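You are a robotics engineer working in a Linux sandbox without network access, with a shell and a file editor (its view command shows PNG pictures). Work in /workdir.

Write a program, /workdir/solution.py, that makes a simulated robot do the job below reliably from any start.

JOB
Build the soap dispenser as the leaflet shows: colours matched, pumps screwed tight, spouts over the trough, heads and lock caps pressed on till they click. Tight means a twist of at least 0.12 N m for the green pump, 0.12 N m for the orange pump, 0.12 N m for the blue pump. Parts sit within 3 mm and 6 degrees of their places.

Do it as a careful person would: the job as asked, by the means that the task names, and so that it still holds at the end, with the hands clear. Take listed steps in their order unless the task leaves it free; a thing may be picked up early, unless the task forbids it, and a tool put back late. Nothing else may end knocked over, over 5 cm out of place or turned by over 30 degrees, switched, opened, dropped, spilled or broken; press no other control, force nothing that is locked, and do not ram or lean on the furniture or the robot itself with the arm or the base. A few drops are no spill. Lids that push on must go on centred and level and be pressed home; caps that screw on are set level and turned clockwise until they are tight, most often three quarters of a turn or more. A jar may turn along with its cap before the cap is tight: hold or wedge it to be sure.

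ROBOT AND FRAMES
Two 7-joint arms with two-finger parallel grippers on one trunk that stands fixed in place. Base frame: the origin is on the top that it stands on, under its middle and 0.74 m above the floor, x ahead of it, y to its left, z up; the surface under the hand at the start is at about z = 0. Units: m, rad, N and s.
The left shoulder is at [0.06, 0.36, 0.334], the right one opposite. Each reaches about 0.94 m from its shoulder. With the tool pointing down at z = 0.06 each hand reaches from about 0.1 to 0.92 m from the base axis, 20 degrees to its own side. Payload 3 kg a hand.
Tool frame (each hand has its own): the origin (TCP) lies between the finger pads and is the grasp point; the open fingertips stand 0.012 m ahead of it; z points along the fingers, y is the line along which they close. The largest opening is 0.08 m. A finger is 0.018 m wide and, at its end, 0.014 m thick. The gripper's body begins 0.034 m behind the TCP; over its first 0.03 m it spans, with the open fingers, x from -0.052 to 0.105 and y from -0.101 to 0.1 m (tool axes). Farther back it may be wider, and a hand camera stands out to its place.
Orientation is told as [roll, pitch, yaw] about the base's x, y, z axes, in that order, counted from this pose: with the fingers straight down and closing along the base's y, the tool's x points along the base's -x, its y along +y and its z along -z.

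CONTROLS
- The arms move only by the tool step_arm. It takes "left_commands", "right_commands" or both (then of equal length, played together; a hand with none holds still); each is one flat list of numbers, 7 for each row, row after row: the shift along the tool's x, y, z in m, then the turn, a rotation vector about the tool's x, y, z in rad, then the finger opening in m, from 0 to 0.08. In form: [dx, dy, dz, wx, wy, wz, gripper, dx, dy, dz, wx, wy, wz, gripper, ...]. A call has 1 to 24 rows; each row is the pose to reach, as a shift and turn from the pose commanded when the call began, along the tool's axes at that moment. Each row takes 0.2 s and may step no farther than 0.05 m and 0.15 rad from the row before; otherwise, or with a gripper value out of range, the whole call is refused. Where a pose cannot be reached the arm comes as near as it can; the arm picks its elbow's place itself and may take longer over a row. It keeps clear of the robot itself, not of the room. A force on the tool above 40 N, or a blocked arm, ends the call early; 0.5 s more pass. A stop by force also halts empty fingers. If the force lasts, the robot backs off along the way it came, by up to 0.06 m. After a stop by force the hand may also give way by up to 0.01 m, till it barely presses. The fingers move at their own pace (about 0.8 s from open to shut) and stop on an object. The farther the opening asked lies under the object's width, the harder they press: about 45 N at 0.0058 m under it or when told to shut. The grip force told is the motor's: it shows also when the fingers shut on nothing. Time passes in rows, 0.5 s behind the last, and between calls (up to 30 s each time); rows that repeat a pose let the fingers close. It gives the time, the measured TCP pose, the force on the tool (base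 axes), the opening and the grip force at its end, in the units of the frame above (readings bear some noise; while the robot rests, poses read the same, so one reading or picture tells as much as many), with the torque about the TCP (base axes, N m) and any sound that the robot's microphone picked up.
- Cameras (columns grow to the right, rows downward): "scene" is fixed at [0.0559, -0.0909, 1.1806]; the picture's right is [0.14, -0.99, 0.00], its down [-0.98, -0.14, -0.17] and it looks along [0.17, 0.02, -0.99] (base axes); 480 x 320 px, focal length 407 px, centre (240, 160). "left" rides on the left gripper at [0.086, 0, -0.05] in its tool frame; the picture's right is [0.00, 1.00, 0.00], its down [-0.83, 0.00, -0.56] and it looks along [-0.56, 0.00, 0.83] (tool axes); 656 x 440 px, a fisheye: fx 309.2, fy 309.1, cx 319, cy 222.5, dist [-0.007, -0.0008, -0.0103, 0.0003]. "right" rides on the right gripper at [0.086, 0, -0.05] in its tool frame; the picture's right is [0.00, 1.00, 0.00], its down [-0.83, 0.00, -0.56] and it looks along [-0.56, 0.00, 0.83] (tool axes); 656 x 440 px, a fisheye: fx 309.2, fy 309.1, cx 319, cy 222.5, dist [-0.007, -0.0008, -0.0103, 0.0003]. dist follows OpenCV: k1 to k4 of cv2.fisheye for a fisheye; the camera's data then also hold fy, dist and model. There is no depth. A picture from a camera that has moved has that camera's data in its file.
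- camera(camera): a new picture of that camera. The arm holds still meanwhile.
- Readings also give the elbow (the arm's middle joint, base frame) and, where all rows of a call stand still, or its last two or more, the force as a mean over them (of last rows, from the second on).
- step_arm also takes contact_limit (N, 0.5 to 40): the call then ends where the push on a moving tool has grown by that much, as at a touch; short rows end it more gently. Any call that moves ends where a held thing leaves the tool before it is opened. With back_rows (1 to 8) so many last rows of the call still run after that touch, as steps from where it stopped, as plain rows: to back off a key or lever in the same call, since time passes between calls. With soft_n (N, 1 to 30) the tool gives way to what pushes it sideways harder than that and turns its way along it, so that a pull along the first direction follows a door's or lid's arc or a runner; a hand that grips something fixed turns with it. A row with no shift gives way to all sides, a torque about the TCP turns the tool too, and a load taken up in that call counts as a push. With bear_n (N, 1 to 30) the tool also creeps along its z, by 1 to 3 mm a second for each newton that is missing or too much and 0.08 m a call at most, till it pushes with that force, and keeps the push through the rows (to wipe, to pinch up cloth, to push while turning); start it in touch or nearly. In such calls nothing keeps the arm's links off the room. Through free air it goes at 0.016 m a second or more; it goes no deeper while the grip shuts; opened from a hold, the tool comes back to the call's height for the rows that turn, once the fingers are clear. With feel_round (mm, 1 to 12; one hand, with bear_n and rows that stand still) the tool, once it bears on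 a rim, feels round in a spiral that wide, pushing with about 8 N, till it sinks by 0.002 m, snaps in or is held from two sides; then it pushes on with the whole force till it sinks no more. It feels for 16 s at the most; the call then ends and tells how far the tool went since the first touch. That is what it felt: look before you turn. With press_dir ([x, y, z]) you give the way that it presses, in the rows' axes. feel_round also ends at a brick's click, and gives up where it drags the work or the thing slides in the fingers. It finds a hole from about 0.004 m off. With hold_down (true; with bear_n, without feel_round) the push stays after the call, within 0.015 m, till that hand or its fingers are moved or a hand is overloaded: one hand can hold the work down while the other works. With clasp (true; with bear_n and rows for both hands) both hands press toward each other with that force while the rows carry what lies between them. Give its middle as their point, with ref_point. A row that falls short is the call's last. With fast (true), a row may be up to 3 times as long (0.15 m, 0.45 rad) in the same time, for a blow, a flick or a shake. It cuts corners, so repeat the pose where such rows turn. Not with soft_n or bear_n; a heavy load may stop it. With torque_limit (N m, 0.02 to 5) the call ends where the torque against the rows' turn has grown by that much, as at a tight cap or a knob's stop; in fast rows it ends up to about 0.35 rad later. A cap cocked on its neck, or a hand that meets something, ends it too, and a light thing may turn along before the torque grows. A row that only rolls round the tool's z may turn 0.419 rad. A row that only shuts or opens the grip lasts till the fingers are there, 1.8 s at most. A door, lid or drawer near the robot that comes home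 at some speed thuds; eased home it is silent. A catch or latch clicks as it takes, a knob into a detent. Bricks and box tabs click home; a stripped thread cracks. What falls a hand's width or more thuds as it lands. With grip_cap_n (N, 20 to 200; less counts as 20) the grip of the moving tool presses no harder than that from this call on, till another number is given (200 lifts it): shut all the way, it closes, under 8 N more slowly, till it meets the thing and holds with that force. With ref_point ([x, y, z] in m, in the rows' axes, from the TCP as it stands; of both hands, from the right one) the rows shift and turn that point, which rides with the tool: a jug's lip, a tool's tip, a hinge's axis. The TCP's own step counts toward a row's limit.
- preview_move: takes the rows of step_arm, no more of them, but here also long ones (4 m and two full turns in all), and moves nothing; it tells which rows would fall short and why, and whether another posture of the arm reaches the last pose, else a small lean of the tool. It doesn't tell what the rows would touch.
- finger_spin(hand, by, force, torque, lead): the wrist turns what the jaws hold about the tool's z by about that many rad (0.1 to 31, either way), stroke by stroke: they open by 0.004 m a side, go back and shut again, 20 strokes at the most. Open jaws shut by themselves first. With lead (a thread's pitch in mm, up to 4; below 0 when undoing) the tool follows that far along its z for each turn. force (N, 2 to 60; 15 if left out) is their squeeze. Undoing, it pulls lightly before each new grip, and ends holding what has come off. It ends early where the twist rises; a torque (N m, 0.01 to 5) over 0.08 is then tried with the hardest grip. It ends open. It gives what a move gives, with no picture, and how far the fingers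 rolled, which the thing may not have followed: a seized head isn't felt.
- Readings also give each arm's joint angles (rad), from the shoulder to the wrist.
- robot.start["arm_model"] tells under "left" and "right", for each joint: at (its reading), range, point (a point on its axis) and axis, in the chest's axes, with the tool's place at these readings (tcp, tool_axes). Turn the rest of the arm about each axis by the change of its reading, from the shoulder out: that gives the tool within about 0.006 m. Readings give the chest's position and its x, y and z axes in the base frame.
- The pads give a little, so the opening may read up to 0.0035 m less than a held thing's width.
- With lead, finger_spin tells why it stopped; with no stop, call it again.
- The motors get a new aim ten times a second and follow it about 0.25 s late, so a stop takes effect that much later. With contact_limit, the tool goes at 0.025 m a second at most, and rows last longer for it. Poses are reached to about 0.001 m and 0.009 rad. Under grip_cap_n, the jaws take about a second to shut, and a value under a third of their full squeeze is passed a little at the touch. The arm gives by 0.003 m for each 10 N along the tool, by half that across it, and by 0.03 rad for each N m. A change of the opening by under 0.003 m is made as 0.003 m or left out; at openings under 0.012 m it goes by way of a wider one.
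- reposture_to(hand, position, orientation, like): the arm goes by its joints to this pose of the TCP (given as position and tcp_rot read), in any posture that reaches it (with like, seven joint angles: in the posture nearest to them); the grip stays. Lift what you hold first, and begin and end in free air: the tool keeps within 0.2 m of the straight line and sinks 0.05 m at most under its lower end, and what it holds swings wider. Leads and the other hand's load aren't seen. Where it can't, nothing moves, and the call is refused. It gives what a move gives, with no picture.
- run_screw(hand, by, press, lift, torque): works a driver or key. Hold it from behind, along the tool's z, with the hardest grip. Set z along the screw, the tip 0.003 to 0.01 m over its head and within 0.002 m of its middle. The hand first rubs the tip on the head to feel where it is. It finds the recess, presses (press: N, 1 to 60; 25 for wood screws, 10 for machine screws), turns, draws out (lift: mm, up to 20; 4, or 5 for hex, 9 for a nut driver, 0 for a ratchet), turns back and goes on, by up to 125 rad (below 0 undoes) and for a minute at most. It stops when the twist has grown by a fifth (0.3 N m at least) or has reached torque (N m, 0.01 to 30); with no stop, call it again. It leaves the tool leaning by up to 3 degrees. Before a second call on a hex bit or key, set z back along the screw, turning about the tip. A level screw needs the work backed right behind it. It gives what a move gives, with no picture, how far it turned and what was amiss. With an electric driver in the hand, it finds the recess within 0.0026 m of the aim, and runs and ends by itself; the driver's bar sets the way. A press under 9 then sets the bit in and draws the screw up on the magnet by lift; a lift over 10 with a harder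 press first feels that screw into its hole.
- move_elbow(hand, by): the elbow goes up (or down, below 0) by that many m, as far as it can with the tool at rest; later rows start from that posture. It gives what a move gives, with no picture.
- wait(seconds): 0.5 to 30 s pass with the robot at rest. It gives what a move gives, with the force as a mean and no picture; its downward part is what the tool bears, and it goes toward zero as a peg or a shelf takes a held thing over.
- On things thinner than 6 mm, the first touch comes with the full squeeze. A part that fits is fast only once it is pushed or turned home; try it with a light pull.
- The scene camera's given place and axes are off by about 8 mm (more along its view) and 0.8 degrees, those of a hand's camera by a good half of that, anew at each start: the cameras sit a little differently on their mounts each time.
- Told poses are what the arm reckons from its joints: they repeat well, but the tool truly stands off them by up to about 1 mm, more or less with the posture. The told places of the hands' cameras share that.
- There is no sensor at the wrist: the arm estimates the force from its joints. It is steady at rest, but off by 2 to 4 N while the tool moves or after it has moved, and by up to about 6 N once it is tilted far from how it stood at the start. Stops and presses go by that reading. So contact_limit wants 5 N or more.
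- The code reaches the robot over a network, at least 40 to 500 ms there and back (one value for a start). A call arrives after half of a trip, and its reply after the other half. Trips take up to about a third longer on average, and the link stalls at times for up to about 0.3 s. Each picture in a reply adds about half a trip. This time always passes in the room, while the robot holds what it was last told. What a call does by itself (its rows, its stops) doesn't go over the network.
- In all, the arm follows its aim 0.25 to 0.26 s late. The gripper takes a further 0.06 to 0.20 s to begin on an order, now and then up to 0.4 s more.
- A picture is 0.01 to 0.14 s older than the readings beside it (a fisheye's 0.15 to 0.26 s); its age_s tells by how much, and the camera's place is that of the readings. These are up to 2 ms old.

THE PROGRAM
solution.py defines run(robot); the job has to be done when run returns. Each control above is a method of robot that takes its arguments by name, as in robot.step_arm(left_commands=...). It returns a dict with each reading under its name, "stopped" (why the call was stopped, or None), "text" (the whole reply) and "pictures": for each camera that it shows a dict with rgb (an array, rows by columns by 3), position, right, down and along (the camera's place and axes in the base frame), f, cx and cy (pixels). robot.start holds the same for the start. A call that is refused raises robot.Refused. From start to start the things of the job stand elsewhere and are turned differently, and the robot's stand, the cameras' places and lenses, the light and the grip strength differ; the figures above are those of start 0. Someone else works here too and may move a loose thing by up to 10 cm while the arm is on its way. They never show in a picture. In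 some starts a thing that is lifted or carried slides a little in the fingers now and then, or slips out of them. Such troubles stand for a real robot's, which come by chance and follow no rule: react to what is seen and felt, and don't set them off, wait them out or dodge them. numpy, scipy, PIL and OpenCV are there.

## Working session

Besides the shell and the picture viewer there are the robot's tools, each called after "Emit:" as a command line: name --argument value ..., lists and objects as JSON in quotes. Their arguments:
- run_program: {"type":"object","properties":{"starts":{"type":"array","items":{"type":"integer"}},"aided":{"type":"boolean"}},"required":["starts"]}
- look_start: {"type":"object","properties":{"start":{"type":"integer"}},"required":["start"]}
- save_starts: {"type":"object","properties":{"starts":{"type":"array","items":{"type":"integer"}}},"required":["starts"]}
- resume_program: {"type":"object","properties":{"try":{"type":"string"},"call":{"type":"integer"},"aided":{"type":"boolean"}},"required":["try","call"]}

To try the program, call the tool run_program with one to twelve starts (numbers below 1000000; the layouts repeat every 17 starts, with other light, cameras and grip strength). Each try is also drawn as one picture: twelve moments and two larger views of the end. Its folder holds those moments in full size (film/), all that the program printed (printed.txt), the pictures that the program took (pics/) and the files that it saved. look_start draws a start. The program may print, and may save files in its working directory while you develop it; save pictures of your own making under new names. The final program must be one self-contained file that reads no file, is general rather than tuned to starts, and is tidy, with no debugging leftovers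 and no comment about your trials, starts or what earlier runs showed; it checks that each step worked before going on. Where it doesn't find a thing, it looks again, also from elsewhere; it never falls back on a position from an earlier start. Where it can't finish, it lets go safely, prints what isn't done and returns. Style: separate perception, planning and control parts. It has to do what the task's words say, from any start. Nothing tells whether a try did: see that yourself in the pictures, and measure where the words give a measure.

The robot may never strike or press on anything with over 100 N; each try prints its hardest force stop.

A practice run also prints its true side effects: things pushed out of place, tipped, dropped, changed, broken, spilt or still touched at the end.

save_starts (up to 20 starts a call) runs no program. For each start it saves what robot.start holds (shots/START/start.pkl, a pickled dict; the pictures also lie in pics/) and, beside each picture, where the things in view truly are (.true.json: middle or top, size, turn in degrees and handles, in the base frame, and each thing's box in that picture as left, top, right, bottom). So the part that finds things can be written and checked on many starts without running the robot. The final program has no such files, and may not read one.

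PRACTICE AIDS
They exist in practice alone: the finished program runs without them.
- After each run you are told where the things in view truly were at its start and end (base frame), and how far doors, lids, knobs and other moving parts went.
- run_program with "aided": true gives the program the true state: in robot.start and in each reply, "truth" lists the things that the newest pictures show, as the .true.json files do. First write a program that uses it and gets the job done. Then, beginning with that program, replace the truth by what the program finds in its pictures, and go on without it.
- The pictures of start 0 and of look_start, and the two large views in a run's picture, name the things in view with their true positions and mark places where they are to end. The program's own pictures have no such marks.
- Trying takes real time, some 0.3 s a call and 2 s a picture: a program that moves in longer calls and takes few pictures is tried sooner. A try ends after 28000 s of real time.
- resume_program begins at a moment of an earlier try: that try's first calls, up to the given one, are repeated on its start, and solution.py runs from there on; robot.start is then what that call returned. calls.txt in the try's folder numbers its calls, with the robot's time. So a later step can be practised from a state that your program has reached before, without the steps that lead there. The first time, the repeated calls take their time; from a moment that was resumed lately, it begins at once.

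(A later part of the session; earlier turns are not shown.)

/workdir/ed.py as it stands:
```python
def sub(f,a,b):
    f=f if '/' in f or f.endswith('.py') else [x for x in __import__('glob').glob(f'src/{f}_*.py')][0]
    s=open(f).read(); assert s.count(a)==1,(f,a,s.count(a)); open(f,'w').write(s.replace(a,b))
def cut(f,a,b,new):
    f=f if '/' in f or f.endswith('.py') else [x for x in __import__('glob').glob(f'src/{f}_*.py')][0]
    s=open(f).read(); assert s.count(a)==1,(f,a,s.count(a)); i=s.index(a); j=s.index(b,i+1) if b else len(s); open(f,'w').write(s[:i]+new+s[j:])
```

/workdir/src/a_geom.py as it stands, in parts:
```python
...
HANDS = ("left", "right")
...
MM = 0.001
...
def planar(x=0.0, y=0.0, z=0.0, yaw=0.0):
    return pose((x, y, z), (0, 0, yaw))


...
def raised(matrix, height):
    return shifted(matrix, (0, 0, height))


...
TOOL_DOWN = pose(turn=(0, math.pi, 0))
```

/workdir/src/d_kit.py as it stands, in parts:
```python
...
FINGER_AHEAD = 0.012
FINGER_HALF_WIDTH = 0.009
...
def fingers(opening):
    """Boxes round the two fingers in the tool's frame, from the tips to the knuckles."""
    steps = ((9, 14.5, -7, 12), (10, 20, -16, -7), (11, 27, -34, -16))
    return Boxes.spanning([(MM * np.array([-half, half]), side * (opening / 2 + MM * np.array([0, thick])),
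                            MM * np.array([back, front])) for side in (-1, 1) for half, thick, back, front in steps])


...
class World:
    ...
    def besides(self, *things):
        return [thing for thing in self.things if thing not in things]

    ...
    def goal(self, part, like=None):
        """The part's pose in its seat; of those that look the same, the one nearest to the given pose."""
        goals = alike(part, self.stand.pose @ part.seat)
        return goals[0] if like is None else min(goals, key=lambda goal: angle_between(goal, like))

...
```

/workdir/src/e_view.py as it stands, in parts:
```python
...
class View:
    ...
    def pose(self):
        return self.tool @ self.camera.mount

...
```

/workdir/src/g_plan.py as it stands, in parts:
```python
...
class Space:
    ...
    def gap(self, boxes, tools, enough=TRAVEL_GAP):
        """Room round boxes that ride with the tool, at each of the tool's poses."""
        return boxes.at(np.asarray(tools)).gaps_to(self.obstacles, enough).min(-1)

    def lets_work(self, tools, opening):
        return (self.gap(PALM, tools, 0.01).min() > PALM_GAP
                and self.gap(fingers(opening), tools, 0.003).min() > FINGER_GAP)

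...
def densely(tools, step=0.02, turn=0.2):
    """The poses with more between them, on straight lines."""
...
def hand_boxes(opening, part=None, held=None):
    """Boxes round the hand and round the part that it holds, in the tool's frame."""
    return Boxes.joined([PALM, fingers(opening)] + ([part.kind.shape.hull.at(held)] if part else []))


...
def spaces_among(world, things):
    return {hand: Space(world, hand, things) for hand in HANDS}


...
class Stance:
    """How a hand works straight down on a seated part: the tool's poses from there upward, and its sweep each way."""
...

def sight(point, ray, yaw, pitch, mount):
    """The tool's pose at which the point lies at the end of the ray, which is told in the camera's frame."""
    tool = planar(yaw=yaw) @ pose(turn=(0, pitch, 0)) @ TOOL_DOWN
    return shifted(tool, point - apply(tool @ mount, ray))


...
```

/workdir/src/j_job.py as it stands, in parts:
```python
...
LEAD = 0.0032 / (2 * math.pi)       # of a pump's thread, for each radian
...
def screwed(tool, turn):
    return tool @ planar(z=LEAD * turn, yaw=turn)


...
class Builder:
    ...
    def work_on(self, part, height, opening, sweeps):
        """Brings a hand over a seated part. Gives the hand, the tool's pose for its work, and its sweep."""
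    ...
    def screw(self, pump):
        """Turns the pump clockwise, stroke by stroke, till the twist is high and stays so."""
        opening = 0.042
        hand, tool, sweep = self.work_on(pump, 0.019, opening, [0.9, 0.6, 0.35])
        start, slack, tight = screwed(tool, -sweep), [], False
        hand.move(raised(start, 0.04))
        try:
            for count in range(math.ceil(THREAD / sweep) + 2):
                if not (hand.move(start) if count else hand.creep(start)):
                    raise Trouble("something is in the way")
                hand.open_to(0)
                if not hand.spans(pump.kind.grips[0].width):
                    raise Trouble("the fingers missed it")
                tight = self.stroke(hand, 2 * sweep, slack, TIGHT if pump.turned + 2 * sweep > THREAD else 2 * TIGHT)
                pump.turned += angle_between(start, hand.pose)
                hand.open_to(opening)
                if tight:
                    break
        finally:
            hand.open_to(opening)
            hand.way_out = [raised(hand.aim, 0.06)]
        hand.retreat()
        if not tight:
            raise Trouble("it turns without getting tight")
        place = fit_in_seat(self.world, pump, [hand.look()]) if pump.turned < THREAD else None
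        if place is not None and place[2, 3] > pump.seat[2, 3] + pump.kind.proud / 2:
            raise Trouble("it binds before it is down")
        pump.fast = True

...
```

```bash
cd /workdir; sed -n 1,330p src/g_plan.py
```

```text
# ======================================================================================
# Planning: free space, postures, paths and transfers
# ======================================================================================

# Balls that cover the right arm: link, centre in the link's frame, radius (mm). The left arm is its mirror image.
BALLS = np.array([
    (0, 0, 0, 25, 88), (0, 0, 0, 70, 88), (0, 0, 0, 140, 74), (1, 0, 0, -130, 65), (1, 0, -30, -60, 65),
    (1, 0, -70, 0, 64), (1, 0, 0, 0, 64), (2, 0, 0, 70, 64), (2, 0, -60, 35, 62), (2, 0, -120, 0, 62),
    (2, 0, -180, 0, 62), (3, 0, 0, -90, 60), (3, 40, 25, -45, 58), (3, 83, 55, 0, 58), (4, 0, 0, 0, 58),
    (4, 0, 0, 55, 58), (4, -40, 45, 25, 58), (4, -83, 95, 0, 60), (5, 0, 0, -230, 60), (5, 0, 40, -180, 50),
    (5, 0, 75, -130, 38), (5, 0, 85, -75, 40), (5, 0, 80, 0, 54), (5, 0, 30, 0, 54), (6, 0, 0, 0, 54),
    (6, 45, 0, 0, 50), (6, 88, 35, 0, 50), (6, 88, -12, 0, 50), (7, 0, 0, 70, 48)])
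BALL_LINKS, BALL_RADII = BALLS[:, 0], MM * BALLS[:, 4]
MIRROR = np.where(np.isin(BALL_LINKS, (2, 4, 6))[:, None], (1, 1, -1), (1, -1, 1))
BALL_CENTRES = {"right": MM * BALLS[:, 1:4], "left": MM * BALLS[:, 1:4] * MIRROR}
TRUNK_BALLS, MOVING_BALLS, WRIST_BALLS, ARM_BALLS = slice(0, 10), slice(5, None), slice(20, None), slice(0, 21)

# The plates of the arms, and the foot and the pole of the scene camera.
ROBOT_FITTINGS = Boxes.spanning(
    [((-0.095, 0.08), (side * 0.265, side * 0.455), (0, 0.025)) for side in (-1, 1)]
    + [((-0.045, 0.045), (-0.045, 0.045), (0, 0.06)), ((-0.06, 0.035), (-0.035, 0.035), (0, 0.092)),
       ((-0.1, 0.076), (-0.028, 0.028), (0.09, 0.111)), ((-0.2, 0.022), (-0.028, 0.028), (0.1, 0.3)),
       ((-0.25, 0), (-0.035, 0.035), (0.3, 1.2))])
ARM_FEET = Boxes.spanning([((-0.03, 0.13), (side * 0.285, side * 0.435), (0, 0.1)) for side in (-1, 1)])
ROBOT_FEET = Boxes.joined([ROBOT_FITTINGS, ARM_FEET])

FINGER_GAP = 0.0008     # least room at work: for the fingers,
PALM_GAP = 0.0025       # for the rest of the hand,
LINK_GAP = 0.02         # and for the arm
SELF_GAP = 0.0145       # between the parts of one arm
OTHER_GAP = 0.03        # between the two arms
TRAVEL_GAP = 0.025      # room wanted round the hand and its load on the way
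JOINT_SLACK = 0.05
AGILITY = 0.035
ROLL = 0.02             # how far a part may settle after it is laid down
PARK = np.array([0, -0.55, 0, -1.75, 0, 1.2, math.pi / 4])
PEER = np.array([0, -0.4, 0, -1.9, 0, 0.95, math.pi / 4])
DOWNWARD = 0.6          # pitch of the tool at which its camera looks straight down


def ball_centres(hand, frames):
    links = frames[..., BALL_LINKS, :3, :]
    return (links[..., :3] @ BALL_CENTRES[hand][:, :, None])[..., 0] + links[..., 3]


def ball_gap(centres, radii, other_centres, other_radii):
    apart = np.linalg.norm(centres[..., :, None, :] - other_centres[..., None, :, :], axis=-1)
    return (apart - radii[:, None] - other_radii).min((-1, -2))


def arm_balls(postures):
    """Centres and radii of the balls that cover both arms."""
    return np.vstack([np.c_[ball_centres(hand, ARMS[hand].frames(postures[hand])), BALL_RADII] for hand in HANDS])


def walls(ahead, left):
    return Boxes.spanning([((ahead, 2), (-2, 2), (0, 2)), ((-2, 2), (left, 2), (0, 2))])


def blanket(height, beyond=-2):
    """A layer that stands for whatever may be on the table."""
    return Boxes.spanning([((beyond, 2), (-2, 2), (-1, height))])


class Space:
    """The free space of one arm among the given things, above the given height and beside the other arm."""

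    def __init__(self, world, hand, things, above=0.0, other_posture=PARK):
        self.arm = ARMS[hand]
        self.posture = world.postures[hand]
        frames = ARMS[OTHER[hand]].frames(other_posture)
        self.other_centres = ball_centres(OTHER[hand], frames)
        room = [blanket(above), ROBOT_FITTINGS, world.room, hand_boxes(WIDEST).at(frames[-1]).grown(0.01)]
        self.obstacles = Boxes.joined(room + [thing.hull for thing in things])

    def gap(self, boxes, tools, enough=TRAVEL_GAP):
        """Room round boxes that ride with the tool, at each of the tool's poses."""
        return boxes.at(np.asarray(tools)).gaps_to(self.obstacles, enough).min(-1)

    def lets_work(self, tools, opening):
        return (self.gap(PALM, tools, 0.01).min() > PALM_GAP
                and self.gap(fingers(opening), tools, 0.003).min() > FINGER_GAP)

    def arm_gap(self, frames, boxes):
        """Room to spare round the links, and between the parts of the robot."""
        centres = ball_centres(self.arm.hand, frames)
        moving, radii = centres[..., MOVING_BALLS, :], BALL_RADII[MOVING_BALLS]
        low, high = self.obstacles.bounds()
        cloud, margin = moving.reshape(-1, len(radii), 3), radii[:, None] + LINK_GAP + 0.03
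        within = (low[:, None] < cloud.max(0) + margin) & (high[:, None] > cloud.min(0) - margin)
        near = self.obstacles[within.all(2).any(1)]
        to_room = (near.gaps_to_points(moving).min(-1, initial=1) - radii).min(-1) - LINK_GAP
        hand = boxes.at(frames[..., -1, :, :])
        to_hand = (hand.gaps_to_points(centres[..., ARM_BALLS, :]).min(-1) - BALL_RADII[ARM_BALLS]).min(-1) - SELF_GAP
        to_trunk = ball_gap(centres[..., WRIST_BALLS, :], BALL_RADII[WRIST_BALLS],
                            centres[..., TRUNK_BALLS, :], BALL_RADII[TRUNK_BALLS])
        other_radii = BALL_RADII + np.where(BALL_LINKS > 0, OTHER_GAP, SELF_GAP)
        to_other = np.minimum((hand.gaps_to_points(self.other_centres).min(-1) - other_radii).min(-1),
                              ball_gap(moving, radii, self.other_centres, other_radii))
        return np.minimum.reduce([to_room, to_hand, to_trunk - SELF_GAP, to_other])

    def strain(self, postures):
        """How awkward the postures are: near a joint's limit, stretched out, folded up or twisted."""
        slack = np.maximum(self.arm.slack(postures), 0.01)
        stretch, fold = np.maximum(postures[..., 3] + 1.5, 0), np.maximum(-2.8 - postures[..., 3], 0)
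        twist = postures[..., 2] ** 2 + postures[..., 4] ** 2
        return 0.04 / slack + 1.2 * stretch ** 2 + 8 * fold + 0.08 * twist

    def course(self, tools, boxes=PALM, postures=None):
        """The easiest way for the arm to carry the tool through the poses: its cost and its posture at each."""
        tools = densely(tools)
        postures = self.arm.postures(tools[0]) if postures is None else postures
        postures = postures[self.arm.slack(postures) > JOINT_SLACK]
        postures = postures[np.argsort(self.strain(postures))]
        tracks = postures[::max(1, len(postures) // 40), None]
        for tool in tools[1:]:
            if len(tracks):
                postures, reached = self.arm.follow(tracks[:, -1], tool)
                good = reached & (self.arm.slack(postures) > JOINT_SLACK) & (postures[:, 3] < -0.55)
                good &= np.abs(postures - tracks[:, -1]).max(1) < 0.5
                tracks = np.concatenate([tracks, postures[:, None]], 1)[good]
        costs = self.strain(tracks).max(1) + 0.05 * np.abs(tracks[:, -1] - self.posture).max(1)
        best = None
        for first in range(0, len(tracks), 8):
            some = np.argsort(costs)[first:first + 8]
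            if best and costs[some[0]] > best[0]:
                break
            frames = self.arm.frames(tracks[some])
            for index, gap, agility in zip(some, self.arm_gap(frames, boxes).min(1), self.arm.agility(frames).min(1)):
                cost = costs[index] + 15 * max(0, 0.03 - gap) + 30 * max(0, 2 * AGILITY - agility)
                if gap > 0 and agility > AGILITY and (not best or cost < best[0]):
                    best = cost, tracks[index]
        return best

    def detours(self, goal):
        """Random postures through which a path may lead: beside the straight way, and with the tool near its ends."""
        ends = np.array([self.posture, goal])
        vias = ends[0] + RANDOM.uniform(-0.3, 1.3, (250, 1)).clip(0, 1) * (ends[1] - ends[0])
        vias += RANDOM.uniform(0, 1, (250, 1)) * (PARK - vias) * (0.3, 1, 0.5, 1, 0.5, 1, 0.1)
        vias += RANDOM.uniform(0, 0.4, (250, 1)) * RANDOM.normal(size=(250, 7))
        jacobians = self.arm.jacobian(self.arm.frames(ends))
        for steps in (np.linalg.pinv(jacobians, 0.03)[..., :3],
                      np.linalg.pinv(jacobians[:, :3] * (np.arange(7) < 4), 0.03)):
            near_ends = ends[:, None] + RANDOM.normal((0, 0, 0.1), 0.08, (2, 40, 3)) @ steps.swapaxes(1, 2)
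            vias = np.vstack([vias, *near_ends])
        return vias[self.arm.slack(vias) > np.minimum(0.08, self.arm.slack(ends).min() - 0.01)]

    def path(self, goal, boxes, above):
        """Postures that lead by straight joint moves from the present one to the goal, or None.

        The arm keeps above the given height. Where an end lacks room or height, the way may lack as much near that end.
        """
        def rooms(frames):
            tools, balls = frames[:, -1], (ball_centres(self.arm.hand, frames)[..., 2] - BALL_RADII)[:, MOVING_BALLS]
            return (np.c_[self.gap(boxes, tools), boxes.at(tools).bounds()[0][..., 2].min(1) - above],
                    np.c_[self.arm_gap(frames, boxes), balls.min(1) - LINK_GAP - above])

        ends = self.arm.frames(np.array([self.posture, goal]))
        hand_ends, link_ends = rooms(ends)
        hand_ends -= 0.3 * np.abs(hand_ends) + 0.001
        link_least = np.minimum(0, link_ends.min(0) - 0.002)
        agility = min(AGILITY, 0.7 * self.arm.agility(ends).min())

        def free(postures):
            frames = self.arm.frames(postures)
            away = np.linalg.norm(frames[:, None, -1, :3, 3] - ends[:, -1, :3, 3], axis=2)
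            hand_least = np.minimum((hand_ends + 0.1 * away[..., None]).min(1), TRAVEL_GAP - 0.001)
            hand_rooms, link_rooms = rooms(frames)
            roomy = (hand_rooms > hand_least).all(1) & (link_rooms > link_least).all(1)
            return roomy & (self.arm.agility(frames) > agility)

        @functools.cache
        def linked(i, j):
            count = 2 + int(np.abs(nodes[i] - nodes[j]).sum() / 0.04)
            postures = np.linspace(nodes[i], nodes[j], count)
            return free(postures[count // 8::max(1, count // 4)]).all() and free(postures).all()

        nodes = np.array([self.posture, goal])
        if linked(0, 1):
            return [goal]
        vias = self.detours(goal)
        nodes = np.vstack([nodes, vias[free(vias)]])
        lengths = np.linalg.norm(nodes[:, None] - nodes, axis=2) + 0.3
        for _ in range(1500):
            total, before = csgraph.dijkstra(lengths, indices=0, return_predecessors=True)
            if np.isinf(total[1]):
                break
            route = [1]
            while route[0]:
                route.insert(0, before[route[0]])
            blocked = next((step for step in zip(route, route[1:]) if not linked(*sorted(step))), None)
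            if blocked is None:
                return list(nodes[route[1:]])
            lengths[blocked] = lengths[blocked[::-1]] = 0
        return None


def densely(tools, step=0.02, turn=0.2):
    """The poses with more between them, on straight lines."""
    dense = [tools[0]]
    for a, b in zip(tools, tools[1:]):
        count = math.ceil(max(distance(a, b) / step, angle_between(a, b) / turn, 0.01))
        dense += between(a, b, np.arange(1, count + 1) / count)
    return dense


def hand_boxes(opening, part=None, held=None):
    """Boxes round the hand and round the part that it holds, in the tool's frame."""
    return Boxes.joined([PALM, fingers(opening)] + ([part.kind.shape.hull.at(held)] if part else []))


@dataclass
class Load:
    """A part in a hand."""
    part: Thing
    grip: Grip
    held: np.ndarray        # the part's pose in the tool's frame
    origin: np.ndarray      # where it was taken from


@dataclass
class Visit:
    """How the hand comes to a part's place: the tool's poses from there outward, and the posture at the last."""
    place: np.ndarray
    tools: list
    posture: np.ndarray
    cost: float
    short: float = 0.0      # the part is let go that far over its place


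@dataclass
class Transfer:
    """One carry of a part, to its seat or to a free spot of the table."""
    part: Thing
    hand: str
    grip: Grip
    take: Visit
    leave: Visit = None
    seats: bool = False

    @property
    def cost(self):
        return self.grip.cost + self.take.cost + (self.leave.cost if self.leave else 0)


def ways_out(tool, rise, boxes):
    """Ways from a working pose into free air, with their costs: straight up, on along the fingers, over the clutter."""
    clear = raised(tool, rise + 0.006)
    back = -tool[:3, 2]
    steps = ((0.04, 0), (0, 0.04), (0.07, 0), (0.1, 0), (0.14, 0), (0.02, 0))
    for index, (along, up) in enumerate(steps):
        bend = shifted(clear, along * back + (0, 0, up))
        lacking = max(0, CLUTTER + TRAVEL_GAP - boxes.at(bend).bounds()[0][:, 2].min())
        for rest in sorted({lacking, lacking + 0.04, lacking / 2, 0}):
            yield 0.02 * index + 4 * abs(rest - lacking), [tool, clear, bend, raised(bend, rest)]


def visit(space, part, places, held, opening, rise):
    """The best visit to one of the places, for a part that lies at held in the tool's frame."""
    loaded = hand_boxes(opening, part, held)
    outer = Boxes.joined([loaded, fingers(WIDEST)])
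    load = part.kind.shape.hull.at(held)
    working = np.array(places) @ inverse(held)
    palm_gaps, finger_gaps = space.gap(PALM, working, 0.015), space.gap(fingers(opening), working, 0.003)
    crowding = 25 * (0.015 - palm_gaps) + 100 * (0.003 - finger_gaps)
    fitting = np.flatnonzero((palm_gaps > PALM_GAP) & (finger_gaps > FINGER_GAP))
    reached = [(crowding[index] + course[0], index) for index in fitting
               for course in [space.course([working[index]], loaded)] if course]
    best = None
    for least, index in sorted(reached)[:6]:
        if best and least + 0.15 > best.cost:
            break
        costs, ways = zip(*ways_out(working[index], rise, outer))
        rooms = space.gap(outer, [way[-1] for way in ways])
        costs = costs + 40 * (TRAVEL_GAP - rooms) + crowding[index]
        for cost, room, tools in sorted(zip(costs, rooms, ways), key=lambda option: option[0]):
            if best and cost > best.cost:
                break
            if room > 0.008 and space.lets_work(densely(tools, 0.01), opening):
                comes_free = space.gap(load, densely(tools[1:], 0.01)[1:], 0.003).min() > 0.001
                course = comes_free and space.course(tools, loaded)
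                if course:
                    if not best or cost + course[0] < best.cost:
                        best = Visit(places[index], tools, course[1][-1], cost + course[0])
                    break
    return best


def spaces_among(world, things):
    return {hand: Space(world, hand, things) for hand in HANDS}


def taking(space, part, start, grip):
    """The best visit that takes the part at start with this grip, or None."""
    held = inverse(grip.tool)
    if (space.arm.hand, grip) in part.failed or PALM.gaps_to(part.kind.shape.hull.at(held), 0.01).min() < PALM_GAP:
        return None
    places = [place @ grip.landing @ held for place in alike(part, start)]
    return visit(space, part, places, held, grip.open, max(part.kind.lift, part.kind.entry * part.askew))


def takes(spaces, part, start, grips):
    """The ways to take the part at start, the plainest grips first."""
    for grip, hand in itertools.product(sorted(grips, key=lambda grip: grip.cost), HANDS):
        take = taking(spaces[hand], part, start, grip)
        if take:
            yield Transfer(part, hand, grip, take)


def varied(grip, turn, rough):
    """A grip near the given one. A rough one may also be askew and off centre."""
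    spare = min(abs(grip.drag) + 0.003, (WIDEST - grip.width - 0.008) / 2)
    rise, shift, tilt, slew, drag = RANDOM.uniform(-1, 1, 5) * (0.002, 0.004, 0.11, 0.13 * rough, 0.005 * rough)
    tool = turn @ raised(grip.tool, rise) @ pose((shift, 0, 0), (0, tilt, 0))
    return Grip(tool, grip.width, max(grip.cost, ROUGH * rough), np.clip(grip.drag + drag, -spare, spare), slew)


def room_for(space, tools, opening):
    """Room to spare round the hand at each of the tool's poses; that round the fingers counts more."""
    feet = arm_balls({hand: PARK for hand in HANDS})[np.tile(BALL_LINKS == 0, 2)]
    return np.minimum.reduce([(PALM.at(tools).gaps_to_points(feet[:, :3]).min(-1) - feet[:, 3]).min(-1) - SELF_GAP,
                              space.gap(PALM, tools) - PALM_GAP, 4 * (space.gap(fingers(opening), tools) - FINGER_GAP)])


def odd_grips(spaces, part, place, rough):
    """For a cramped place: the roomiest of many grips that lie between the usual ones."""
    fitting, rated = [], []
    for usual in part.kind.grips if rough else part.kind.fine_grips:
        odd = [varied(usual, turn, rough) for turn in part.kind.symmetries * (240 // part.kind.turns)]
        tools = np.array([place @ grip.landing for grip in odd])
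```

```bash
cd /workdir; cat src/h_control.py; cat t154.py; cat t155.py; grep -n "def sits" -B2 -A22 src/f_find.py; grep -n "def fit_in_seat" -A22 src/f_find.py
```

```text
# ======================================================================================
# Control: one hand's moves, grip and camera
# ======================================================================================

SWING = np.array([0.9] * 6 + [2.0])     # longest move of each joint in one call
TOUCH = 8                               # force that counts as a touch
OUT_OF_REACH = "out of reach"


class Trouble(Exception):
    """A step did not go as planned."""


class Blocked(Trouble):
    """The hand does not get to where it was meant to go."""


def floats(values):
    return [float(value) for value in np.ravel(values)]


class Hand:
    """Drives one arm and keeps its latest readings."""

    def __init__(self, robot, world, name):
        self.robot, self.world, self.name = robot, world, name
        self.arm = ARMS[name]
        self.camera = None
        self.load = None
        self.way_out = []       # poses that lead from the place of work into free air
        self.clicked = False
        self._read(robot.start)
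        self.aim = self.pose
        self.opening = min(WIDEST, self.width)

    def _read(self, reply):
        def reading(key):
            return reply[f"{self.name}_{key}"]

        self.pose = pose(reading("position"), Rotation.from_euler("xyz", reading("tcp_rot")).as_rotvec()) @ TOOL_DOWN
        self.force, self.torque = np.array(reading("contact_force")), np.array(reading("torque"))
        self.width = reading("gripper_width")
        self.world.postures[self.name] = self.arm.from_readings(np.array(reading("joint angles")))
        self.stopped = reply.get("stopped") or OUT_OF_REACH * (OUT_OF_REACH in reply.get("text", ""))
        self.clicked |= any(sound in (reply.get("heard") or "") for sound in ("snap", "click"))
        if self.stopped:
            self.aim = self.pose
        if self.load:
            self._mind_load()

    def _mind_load(self):
        part = self.load.part
        part.pose = self.pose @ self.load.held
        if "left the tool" in self.stopped or not self.spans(self.load.grip.width):
            part.pose = raised(part.pose, -part.hull.bounds()[0][:, 2].min())
            part.in_hand, part.askew, self.load, self.world.shaken = False, True, None, True
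            raise Trouble(f"the {part} has slipped out of the fingers")

    @property
    def posture(self):
        return self.world.postures[self.name]

    @property
    def boxes(self):
        return hand_boxes(self.width, self.load.part, self.load.held) if self.load else hand_boxes(self.width)

    def play(self, tools, **options):
        """Runs the tool through the poses, one row each. Tells whether it got to the end."""
        for first in range(0, len(tools), 24):
            steps = [inverse(self.aim) @ tool for tool in tools[first:first + 24]]
            rows = [[*step[:3, 3], *turn_of(step), self.opening] for step in steps]
            reply = self.robot.step_arm(**{f"{self.name}_commands": floats(rows)}, **options)
            self.aim = self.aim @ pose(steps[-1][:3, 3], turn_of(steps[-1]))
            self._read(reply)
            if self.stopped:
                return False
        return True

    def move(self, *tools, step=0.025, **options):
        return self.play(densely([self.aim, *tools], step, 0.12)[1:], **options)

    def open_to(self, opening):
        if opening != self.opening:
            self.opening = opening
            self.play([self.aim])

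    def creep(self, *tools, gently=False):
        """Moves on till the first touch; gently where one is expected. Tells whether there was none."""
        return self.move(*tools, step=0.0025 if gently else 0.008, contact_limit=TOUCH)

    def steer(self, tool, points):
        """Goes to the pose, and makes up for sticking joints till the points, which ride with the tool, are in line."""
        self.move(tool)
        for _ in range(3):
            if np.linalg.norm((apply(self.pose, points) - apply(tool, points))[:, :2], axis=1).max() < 0.5 * MM:
                break
            self.move(*between(self.aim, tool @ inverse(self.pose) @ self.aim, [0.6]))

    def bear(self, force, **options):
        """Pushes straight down for a second."""
        self.play([self.aim] * 5, bear_n=force, press_dir=floats(-self.aim[2, :3]), **options)
        self.aim = self.pose

    def retreat(self):
        """Goes on along the way out, if it is still on it, and opens empty fingers. Tells whether it got to the end."""
        free = self.move(*[tool for tool in self.way_out if tool[2, 3] > self.pose[2, 3] + MM])
        self.way_out = []
        if free and not self.load:
            self.open_to(WIDEST)
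        return free

    def spans(self, width):
        """Whether the shut fingers have something of that width between them."""
        return max(0.3 * width, width - 6 * MM) < self.width < width + 3 * MM

    def close_on(self, part, grip):
        """Shuts the fingers, which centre and square the part between them. Tells whether they hold it."""
        self.open_to(0)
        if self.spans(grip.width):
            meant = inverse(grip.tool)
            off = (inverse(self.pose) @ part.pose - meant)[:3, 3] * (1, 0, 1)
            self.load = Load(part, grip, shifted(meant, off * (np.linalg.norm(off) < 3 * MM)), part.pose)
            part.in_hand, part.handled, part.on, part.askew, self.clicked = True, True, None, False, False
        return part.in_hand

    def let_go(self):
        load, self.load = self.load, None
        load.part.in_hand = False
        self.open_to(load.grip.open)

    def swing(self, posture, split=True):
        """A straight move of the joints. One that is refused is tried in halves, and then as a move of the tool."""
        tool = self.arm.tool(posture)
        angles = Rotation.from_matrix((tool @ TOOL_DOWN)[:3, :3]).as_euler("xyz")
        try:
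            reply = self.robot.reposture_to(hand=self.name, position=floats(tool[:3, 3]), orientation=floats(angles),
                                            like=floats(self.arm.to_readings(posture)))
        except self.robot.Refused:
            if split:
                self.swing((self.posture + posture) / 2, False)
                self.swing(posture, False)
            else:
                self.move(*self.arm.tool(np.linspace(self.posture, posture, 6)[1:]))
        else:
            self.aim = tool
            self._read(reply)
        if self.stopped:
            raise Blocked(f"the {self.name} arm was stopped on its way: {self.stopped}")

    def route(self, posture):
        """A path round everything that is known, and over the clutter if there is one; or None."""
        space = Space(self.world, self.name, self.world.things, other_posture=self.world.postures[OTHER[self.name]])
        return space.path(posture, self.boxes, CLUTTER) or space.path(posture, self.boxes, 0)

    def travel(self, posture):
        self.retreat()
        path = self.route(posture)
        if not path and self.pose[2, 3] < 0.3 and self.creep(raised(self.aim, 0.05)):
            path = self.route(posture)
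        if not path:
            raise Blocked(f"the {self.name} arm finds no free path")
        for goal in path:
            count = math.ceil(np.abs((goal - self.posture) / SWING).max())
            for stop in np.linspace(self.posture, goal, count + 1)[1:]:
                self.swing(stop)

    def look(self):
        self._read(self.robot.wait(seconds=0.5))
        picture = self.robot.camera(camera=self.name)["pictures"][self.name]
        if self.camera is None:
            axes = Rotation.from_matrix(np.c_[picture["right"], picture["down"], picture["along"]])
            self.camera = Camera(inverse(self.pose) @ pose(picture["position"], axes.as_rotvec()), np.zeros(2))
        load = self.load and self.load.part.kind.shape.hull.at(self.load.held)
        return View(picture, self.pose, self.width, self.camera, arm_balls(self.world.postures), load)


class Crew:
    """Both hands. Only one of them is away from its parking posture at a time."""

    def __init__(self, robot, world):
        self.hands = {name: Hand(robot, world, name) for name in HANDS}

    def __iter__(self):
        return iter(self.hands.values())

    @property
    def loaded(self):
        return next((hand for hand in self if hand.load), None)

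    def park(self, names=HANDS):
        for name in names:
            if np.abs(self.hands[name].posture - PARK).max() > 0.05:
                self.hands[name].travel(PARK)

    def bring(self, name, posture):
        self.park([OTHER[name]])
        self.hands[name].travel(posture)
        return self.hands[name]
from lib import *
rng=np.random.default_rng(1)
def plans(w):
    o=''
    for k in range(8,16):
        for p in w.parts[:k+1]: p.pose,p.on=w.goal(p),w.stand
        p=w.parts[k]
        if p.kind is PUMP: s=stance(w,p,0.019,0.042,[0.9,0.6,0.35]); o+='-' if not s else s.hand[0] if s.sweep>0.5 else s.hand[0].upper()
        else: s=stance(w,p,p.kind.shape.outline.bounds()[1][0,2]+FINGER_AHEAD,0,[0]); o+=s.hand[0] if s else '-'
        o+=' '*(k in(9,12))
    return o
for i in map(int,sys.argv[1:]):
    t0=time.time(); w=found(i); print(i,show(w.stand.pose)[:16],plans(w),round(time.time()-t0),flush=True)
from lib import *
exec(open('t154.py').read().split('for i in map')[0].split('\n',1)[1])
for i in map(int,sys.argv[1:]):
    t0=time.time(); out=[]
    for dx,dy in ((-0.05,0),(-0.04,0.06),(0,0.08),(0,-0.08),(-0.04,-0.06),(0.06,0)):
        w=found(i)
        for p in w.parts: p.pose=None
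        for f in (w.rack,w.holder,w.board,w.cradle): f.pose=None
        w.stand.pose=shifted(w.stand.pose,(dx,dy,0)); out.append(plans(w))
    print(i,show(found(i).stand.pose)[:16],' | '.join(out),round(time.time()-t0),flush=True)
328-
329-
330:def sits(world, part, place):
331-    """Whether a part at the place is in its seat, if not yet pressed or screwed home."""
332-    goal = raised(world.goal(part, place), part.kind.proud / 2)
333-    corners = part.kind.shape.outline.corners()[0]
334-    off = apply(place, corners) - apply(goal, corners)
335-    return math.hypot(*off.mean(0)[:2]) < 3 * MM and np.abs(off[:, 2]).max() < part.kind.proud / 2 + 2.8 * MM
336-
337-
338-def over(fixture, place):
339-    """Whether the place is on or in the fixture, or within a few millimetres of it."""
340-    return fixture.kind.shape.outline.at(fixture.pose).gaps_to_points(place[None, :3, 3]).min() < 5 * MM
341-
342-
343-def carrier_of(world, part):
344-    """The fixture on which a part rests, if any."""
345-    if world.stand.pose is not None and sits(world, part, part.pose):
346-        return world.stand
347-    carrier = {PLATE: world.holder, PUMP: world.rack, HEAD: world.board, BAR: world.cradle}.get(part.kind)
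348-    if carrier and carrier.pose is not None and part.pose[2, 3] > 4 * MM:
349-        return carrier if over(carrier, part.pose) else None
350-    return None
351-
352-
492:def fit_in_seat(world, part, views):
493-    """The pose of a part that is in its seat or caught a little over it, or None if the views do not show it there."""
494-    views, proud, options = [beside_stand(world, view, part) for view in views], part.kind.proud / MM, []
495-    for rise in [proud / 2] if proud or part.kind is BOTTLE else [0, 2.5, 5]:
496-        tilts = np.degrees((0.8 + rise / 2) * MM / levers(part))
497-        play = spread(0.7, 0.7, 2.5 if proud else 0.5, *tilts[:2], 5 if part.kind is HEAD else 0.3)
498-        found = fit(part, raised(part.pose, rise * MM), views, play, world.besides(part))
499-        options.append((found.support - 0.01 * rise, found))
500-    found = max(options, key=lambda option: option[0])[1]
501-    return found.pose if believable(part, found) else None
502-
503-
504-def lean_in_slot(world, plate, views):
505-    """How far a seated plate leans, told by where the views show its top edge: a stripe of bright colour."""
506-    leans, colour = np.radians(np.arange(-12, 13)), 1e-9
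507-    top = MM * np.stack(np.meshgrid(np.arange(-18, 19, 3), (-1, 0, 1), 32.3), -1).reshape(-1, 3)
508-    points = np.vstack([apply(world.goal(plate, plate.pose) @ pose(turn=(lean, 0, 0)), top) for lean in leans])
509-    for view in (beside_stand(world, view, plate) for view in views):
510-        pixels = view.project(points)
511-        shown = (view.within(pixels) & ~view.hidden(points, world.besides(plate))).reshape(len(leans), -1).all(0)
512-        colour += np.ptp(view.image.at(pixels), axis=1).reshape(len(leans), -1) @ shown
513-    return np.average(leans, weights=np.maximum(colour - 0.85 * colour.max(), 0))
514-
```

```bash
cd /workdir; sed -n 578,596p src/g_plan.py; grep -n "FINGER_AHEAD" src/*; grep -n "def fingers" -A8 src/*; cat src/a_geom.py | sed -n 20,99p; grep -n "^CAP\|^PUMP\|^HEAD" -A7 src/d_kit.py
```

```text
        ways = (way for way in takes(spaces, part, part.pose, grips)
                if spaces[way.hand].lets_work([turn @ way.take.tools[0]], way.grip.open))
        return min(itertools.islice(ways, 4), key=lambda way: way.cost, default=None)

    return (easiest(part.kind.fine_grips + LOW_EDGE_GRIPS * (part.kind is PLATE))
            or easiest(odd_grips(spaces, part, part.pose, False)))


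@dataclass
class Stance:
    """How a hand works straight down on a seated part: the tool's poses from there upward, and its sweep each way."""
    hand: str
    tools: list
    posture: np.ndarray
    sweep: float


def stance(world, part, height, opening, sweeps):
    """The easiest stance with the tool that high over the part's seat, or None."""
src/d_kit.py:5:FINGER_AHEAD = 0.012
src/d_kit.py:55:        return tips * MM + FINGER_AHEAD * math.cos(tilt) + FINGER_HALF_WIDTH * abs(math.sin(tilt))
src/d_kit.py:82:        reach = FINGER_AHEAD * abs(tool[1, 2]) + FINGER_HALF_WIDTH * abs(tool[1, 0])
src/g_plan.py:346:        points, backs = MM * RANDOM.uniform(low, high, (count, 3)), RANDOM.uniform(0, FINGER_AHEAD - MM, count)
src/j_job.py:296:        hand, tool, _ = self.work_on(part, top + FINGER_AHEAD, 0, [0])
src/d_kit.py:20:def fingers(opening):
src/d_kit.py-21-    """Boxes round the two fingers in the tool's frame, from the tips to the knuckles."""
src/d_kit.py-22-    steps = ((9, 14.5, -7, 12), (10, 20, -16, -7), (11, 27, -34, -16))
src/d_kit.py-23-    return Boxes.spanning([(MM * np.array([-half, half]), side * (opening / 2 + MM * np.array([0, thick])),
src/d_kit.py-24-                            MM * np.array([back, front])) for side in (-1, 1) for half, thick, back, front in steps])
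src/d_kit.py-25-
src/d_kit.py-26-
src/d_kit.py-27-@dataclass(eq=False)
src/d_kit.py-28-class Grip:
COLOURS = ("green", "orange", "blue")
MM = 0.001
RANDOM = np.random.default_rng(0)


# ======================================================================================
# Geometry
# ======================================================================================

def pose(shift=(0, 0, 0), turn=(0, 0, 0)):
    """Pose from a shift and a rotation vector."""
    matrix = np.eye(4)
    matrix[:3, :3] = cv2.Rodrigues(np.array(turn, float))[0]
    matrix[:3, 3] = shift
    return matrix


def planar(x=0.0, y=0.0, z=0.0, yaw=0.0):
    return pose((x, y, z), (0, 0, yaw))


def inverse(matrix):
    result = np.eye(4)
    result[:3, :3] = matrix[:3, :3].T
    result[:3, 3] = -matrix[:3, :3].T @ matrix[:3, 3]
    return result


def apply(matrix, points):
    return np.asarray(points) @ matrix[:3, :3].T + matrix[:3, 3]


def shifted(matrix, shift):
    result = matrix.copy()
    result[:3, 3] += shift
    return result


def raised(matrix, height):
    return shifted(matrix, (0, 0, height))


def turn_of(matrix):
    return Rotation.from_matrix(matrix[:3, :3]).as_rotvec()


def yaw_of(matrix):
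    return math.atan2(matrix[1, 0], matrix[0, 0])


def tilt_of(matrix):
    return math.acos(min(1.0, matrix[2, 2]))


def distance(a, b):
    return float(np.linalg.norm(a[:3, 3] - b[:3, 3]))


def angle_between(a, b):
    return math.acos(max(-1.0, min(1.0, (np.sum(a[:3, :3] * b[:3, :3]) - 1) / 2)))


def between(a, b, shares):
    """The poses that lie the given shares of the straight way from a to b."""
    turn, shift = turn_of(inverse(a) @ b), b[:3, 3] - a[:3, 3]
    return [shifted(a @ pose(turn=share * turn), share * shift) for share in shares]


def spread(x=0.0, y=0.0, z=0.0, roll=0.0, pitch=0.0, yaw=0.0):
    """How far a pose may be off, in millimetres and degrees."""
    return np.r_[MM * np.array([x, y, z]), np.radians([roll, pitch, yaw])]


def unit(vectors):
    return vectors / (np.linalg.norm(vectors, axis=-1, keepdims=True) + 1e-12)


TOOL_DOWN = pose(turn=(0, math.pi, 0))


160:CAPSIZED, ON_ITS_WALL = resting(16.9, 180), resting(16.1, 90)
161-TROUGH = Kind("trough", Shape(3.0).frame(0, 0, 0, 16.9, 184.6, 26.5, 2.85).solid(0, 0, 0, 2, 185, 27),
162-              entry=0.005, give=(3, 0, 4, 0, 1, 0.3), level=9,
163-              falls=(CAPSIZED, ON_ITS_WALL), lays=(resting(95.2, 0, -90),),
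164-              pinches=((1, 32, (-88, 0, 4), (88, 0, 13)), (1, 2.7, (-80, -14.65, 8), (80, -14.65, 12)),
165-                       (2, 17, (-88, -14.65, 8.45), (88, -11, 8.45))),
166-              grips=grips(5.2, 2.7, [0, 180], y=-14.65) + grips(5.2, 2.7, [0, 180], 1, xs=(-45, 45), y=-14.65)
167-              + grips(5.2, 2.7, [90], 2, xs=(-93.65, 93.65)) + grips(3, 32, [0], ROUGH, xs=(0, -45, 45, -80, 80))
--
185:CAP_OVER = resting(19.1, 180)
186:CAP = Kind("lock cap",
187-           Shape(1.2).cylinder(0, 0, 0, 15.4, 9.45).cylinder(0, 0, 15.4, 19.1, 6.6, foot=False, plain=True).socket(3.7),
188-           turns=ROUND, entry=0.0105, proud=0.002, level=18, sure=0.6, matte=False,
189-           falls=(resting(9.45, 90), CAP_OVER), lays=(resting(11.8, 98),),
190-           pinches=((1, 19, (0, 0, 4), (0, 0, 12)), (2, 19.1, (-2, 0, 9.55), (2, 0, 9.55))),
191-           grips=grips(3, 19, [0]) + side_grips(3, 19, 6.6) + grips(8, 19, [0], ROUGH)
192-           + grips(6, 19, [0], ROUGH + 0.5, drags=(-25, 25)) + when(CAP_OVER, turning_grips(1.2, 19, 6)))
193:PUMP = Kind("pump", Shape(1.5).cylinder(0, 0, 0, 19, 16).cylinder(0, 0, 19, 25, 7.3)
194-            .cylinder(0, 0, 25, 36.5, 3.5, plain=True).cylinder(0, 0, -66, 0, 2.6, plain=True),
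195-            turns=ROUND, entry=0.08, proud=0.0065, lift=0.068, level=9,
196-            rests=(resting(90),), falls=(resting(16.3, 84),), lays=(resting(16.3, 84),),
197-            pinches=((1, 32, (0, 0, 4), (0, 0, 15)), (2, 19, (11, 0, 9.5), (13, 0, 9.5)),
198-                     (1, 7, (0, 0, 29), (0, 0, 33)), (1, 5.2, (0, 0, -55), (0, 0, -36))),
199-            grips=grips(3, 32, [0]) + side_grips(3, 32, 1.5))
200-ON_THE_BOARD, NODDING, HEAD_OVER = resting(8), resting(5, 20), resting(19.5, 0, 180)
201:HEAD = Kind("pump head",
202-            Shape(1.5).cylinder(0, 0, 0, 14, 10.3).cylinder(0, 0, 14, 19.5, 11.5).box(0, -30.5, 13.2, 19.3, 6.6, 41)
203-            .socket(3.5), turns=1, entry=0.0115, proud=0.005, give=(0, 0, 0, 0, 0, 6), lift=0.01, level=15,
204-            rests=(UPRIGHT, ON_THE_BOARD, NODDING), falls=(HEAD_OVER, resting(10.3, 9.2, 85), resting(10.3, 9.2, -85)),
205-            lays=(resting(15, 0, 100), resting(15, 0, -100)),
206-            pinches=((0, 23, (0, 0, 4), (0, 0, 16)), (1, 62.5, (0, -19.75, 16), (0, -19.75, 17)),
207-                     (0, 6.6, (0, -45, 16), (0, -20, 17)),
208-                     (2, 19.5, (-4, -4, 9.75), (4, 4, 9.75)), (2, 6, (0, -42, 16.2), (0, -22, 16.2))),
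```

```bash
cd /workdir; cp -r src src_bak4; sed -n 1,10p src/d_kit.py; sed -n 48,58p src/d_kit.py; cat > e1.py <<'EOF'
from ed import *
cut('g','def stance(','def sight(','''def spun(tool, angle):
    """The tool's pose, turned clockwise about the upright through the grasp point."""
    return tool @ pose(turn=-angle * tool[2, :3])


def stance(world, part, height, opening, sweeps):
    """The easiest stance with the fingertips that high over the part's seat, or None. It leans only if it must."""
    spaces, boxes, options = spaces_among(world, world.besides(part)), hand_boxes(opening), []
    for tilts in ([0], [-0.55, 0.55]):
        for hand, tilt, sweep, yaw in itertools.product(HANDS, tilts, sweeps, np.radians(np.arange(0, 360, 30))):
            tool = world.goal(part) @ planar(z=height + tips_below(tilt), yaw=yaw) @ pose(turn=(0, tilt, 0)) @ TOOL_DOWN
            space, tools = spaces[hand], densely([spun(tool, sweep), spun(tool, -sweep), raised(tool, 0.06)])
            course = space.lets_work(tools, opening) and space.course(tools, boxes)
            if course:
                cost = course[0] + 2 * (sweeps[0] - sweep) - 100 * space.gap(fingers(opening), tools, 0.008).min()
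                options.append((cost, Stance(hand, [tool, tools[-1]], course[1][-1], sweep)))
        if options:
            return min(options, key=lambda option: option[0])[1]
    return None


''')
sub('g','How a hand works straight down on a seated part:','How a hand works from above on a seated part:')
sub('j','return tool @ planar(z=LEAD * turn, yaw=turn)','return raised(spun(tool, turn), -LEAD * turn)')
sub('j','top + FINGER_AHEAD, 0, [0]','top, 0, [0]')
sub('j','self.work_on(pump, 0.019, opening','self.work_on(pump, 0.007, opening')
sub('d','return tips * MM + FINGER_AHEAD * math.cos(tilt) + FINGER_HALF_WIDTH * abs(math.sin(tilt))','return tips * MM + tips_below(tilt)')
sub('d','''@dataclass(eq=False)
class Grip:''','''def tips_below(tilt):
    """How far the fingertips reach below the grasp point when the tool is tilted about its line of closing."""
    return FINGER_AHEAD * math.cos(tilt) + FINGER_HALF_WIDTH * abs(math.sin(tilt))


@dataclass(eq=False)
class Grip:''')
EOF
cat ed.py; python e1.py; git diff --stat 2>/dev/null | tail -1; diff -r src src_bak4 | head -120
```

```text
# ======================================================================================
# The kit: shapes, grips and seats
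# ======================================================================================

FINGER_AHEAD = 0.012
FINGER_HALF_WIDTH = 0.009
WIDEST = 0.08
TILTS = np.radians([0, 12, -12, 24, -24, 36, -36, 47, -47])
ROUGH = 4.0
UPRIGHT = np.eye(4)
    def open(self):
        return min(WIDEST, max(self.width + 2 * abs(self.drag) + 0.01, 0.014))


def grips(tips, width, yaws, cost=0.0, xs=(0,), y=0.0, drags=(0,), tilts=TILTS):
    """Grips from above at each tilt, with the lowest corner of the fingers at the height tips. In mm and degrees."""
    def height(tilt):
        return tips * MM + FINGER_AHEAD * math.cos(tilt) + FINGER_HALF_WIDTH * abs(math.sin(tilt))

    return [Grip(planar(x * MM, y * MM, height(tilt), math.radians(yaw)) @ TOOL_DOWN @ pose(turn=(0, tilt, 0)),
                 width * MM, cost + 1.5 * abs(tilt), drag * MM)
def sub(f,a,b):
    f=f if '/' in f or f.endswith('.py') else [x for x in __import__('glob').glob(f'src/{f}_*.py')][0]
    s=open(f).read(); assert s.count(a)==1,(f,a,s.count(a)); open(f,'w').write(s.replace(a,b))
def cut(f,a,b,new):
    f=f if '/' in f or f.endswith('.py') else [x for x in __import__('glob').glob(f'src/{f}_*.py')][0]
    s=open(f).read(); assert s.count(a)==1,(f,a,s.count(a)); i=s.index(a); j=s.index(b,i+1) if b else len(s); open(f,'w').write(s[:i]+new+s[j:])
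diff -r src/d_kit.py src_bak4/d_kit.py
27,31d26
< def tips_below(tilt):
<     """How far the fingertips reach below the grasp point when the tool is tilted about its line of closing."""
<     return FINGER_AHEAD * math.cos(tilt) + FINGER_HALF_WIDTH * abs(math.sin(tilt))
< 
< 
60c55
<         return tips * MM + tips_below(tilt)
---
>         return tips * MM + FINGER_AHEAD * math.cos(tilt) + FINGER_HALF_WIDTH * abs(math.sin(tilt))
diff -r src/g_plan.py src_bak4/g_plan.py
588c588
<     """How a hand works from above on a seated part: the tool's poses from there upward, and its sweep each way."""
---
>     """How a hand works straight down on a seated part: the tool's poses from there upward, and its sweep each way."""
595,599d594
< def spun(tool, angle):
<     """The tool's pose, turned clockwise about the upright through the grasp point."""
<     return tool @ pose(turn=-angle * tool[2, :3])
< 
< 
601,607c596,602
<     """The easiest stance with the fingertips that high over the part's seat, or None. It leans only if it must."""
<     spaces, boxes, options = spaces_among(world, world.besides(part)), hand_boxes(opening), []
<     for tilts in ([0], [-0.55, 0.55]):
<         for hand, tilt, sweep, yaw in itertools.product(HANDS, tilts, sweeps, np.radians(np.arange(0, 360, 30))):
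<             tool = world.goal(part) @ planar(z=height + tips_below(tilt), yaw=yaw) @ pose(turn=(0, tilt, 0)) @ TOOL_DOWN
<             space, tools = spaces[hand], densely([spun(tool, sweep), spun(tool, -sweep), raised(tool, 0.06)])
<             course = space.lets_work(tools, opening) and space.course(tools, boxes)
---
>     """The easiest stance with the tool that high over the part's seat, or None."""
>     best, boxes = (np.inf, None), hand_boxes(opening)
>     for hand, space in spaces_among(world, world.besides(part)).items():
>         for sweep, yaw in itertools.product(sweeps, np.radians(np.arange(0, 360, 30))):
>             tool = world.goal(part) @ planar(z=height, yaw=yaw) @ TOOL_DOWN
>             tools = [tool @ planar(yaw=sweep), tool @ planar(yaw=-sweep), tool @ planar(z=-0.06)]
>             course = space.lets_work(densely(tools), opening) and space.course(tools, boxes)
609,613c604,608
<                 cost = course[0] + 2 * (sweeps[0] - sweep) - 100 * space.gap(fingers(opening), tools, 0.008).min()
<                 options.append((cost, Stance(hand, [tool, tools[-1]], course[1][-1], sweep)))
<         if options:
<             return min(options, key=lambda option: option[0])[1]
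<     return None
---
>                 room = space.gap(fingers(opening), densely(tools), 0.008).min()
>                 cost = course[0] + 2 * (sweeps[0] - sweep) - 100 * room
>                 if cost < best[0]:
>                     best = cost, Stance(hand, [tool, tools[-1]], course[1][-1], sweep)
>     return best[1]
diff -r src/j_job.py src_bak4/j_job.py
22c22
<     return raised(spun(tool, turn), -LEAD * turn)
---
>     return tool @ planar(z=LEAD * turn, yaw=turn)
296c296
<         hand, tool, _ = self.work_on(part, top, 0, [0])
---
>         hand, tool, _ = self.work_on(part, top + FINGER_AHEAD, 0, [0])
310c310
<         hand, tool, sweep = self.work_on(pump, 0.007, opening, [0.9, 0.6, 0.35])
---
>         hand, tool, sweep = self.work_on(pump, 0.019, opening, [0.9, 0.6, 0.35])
```

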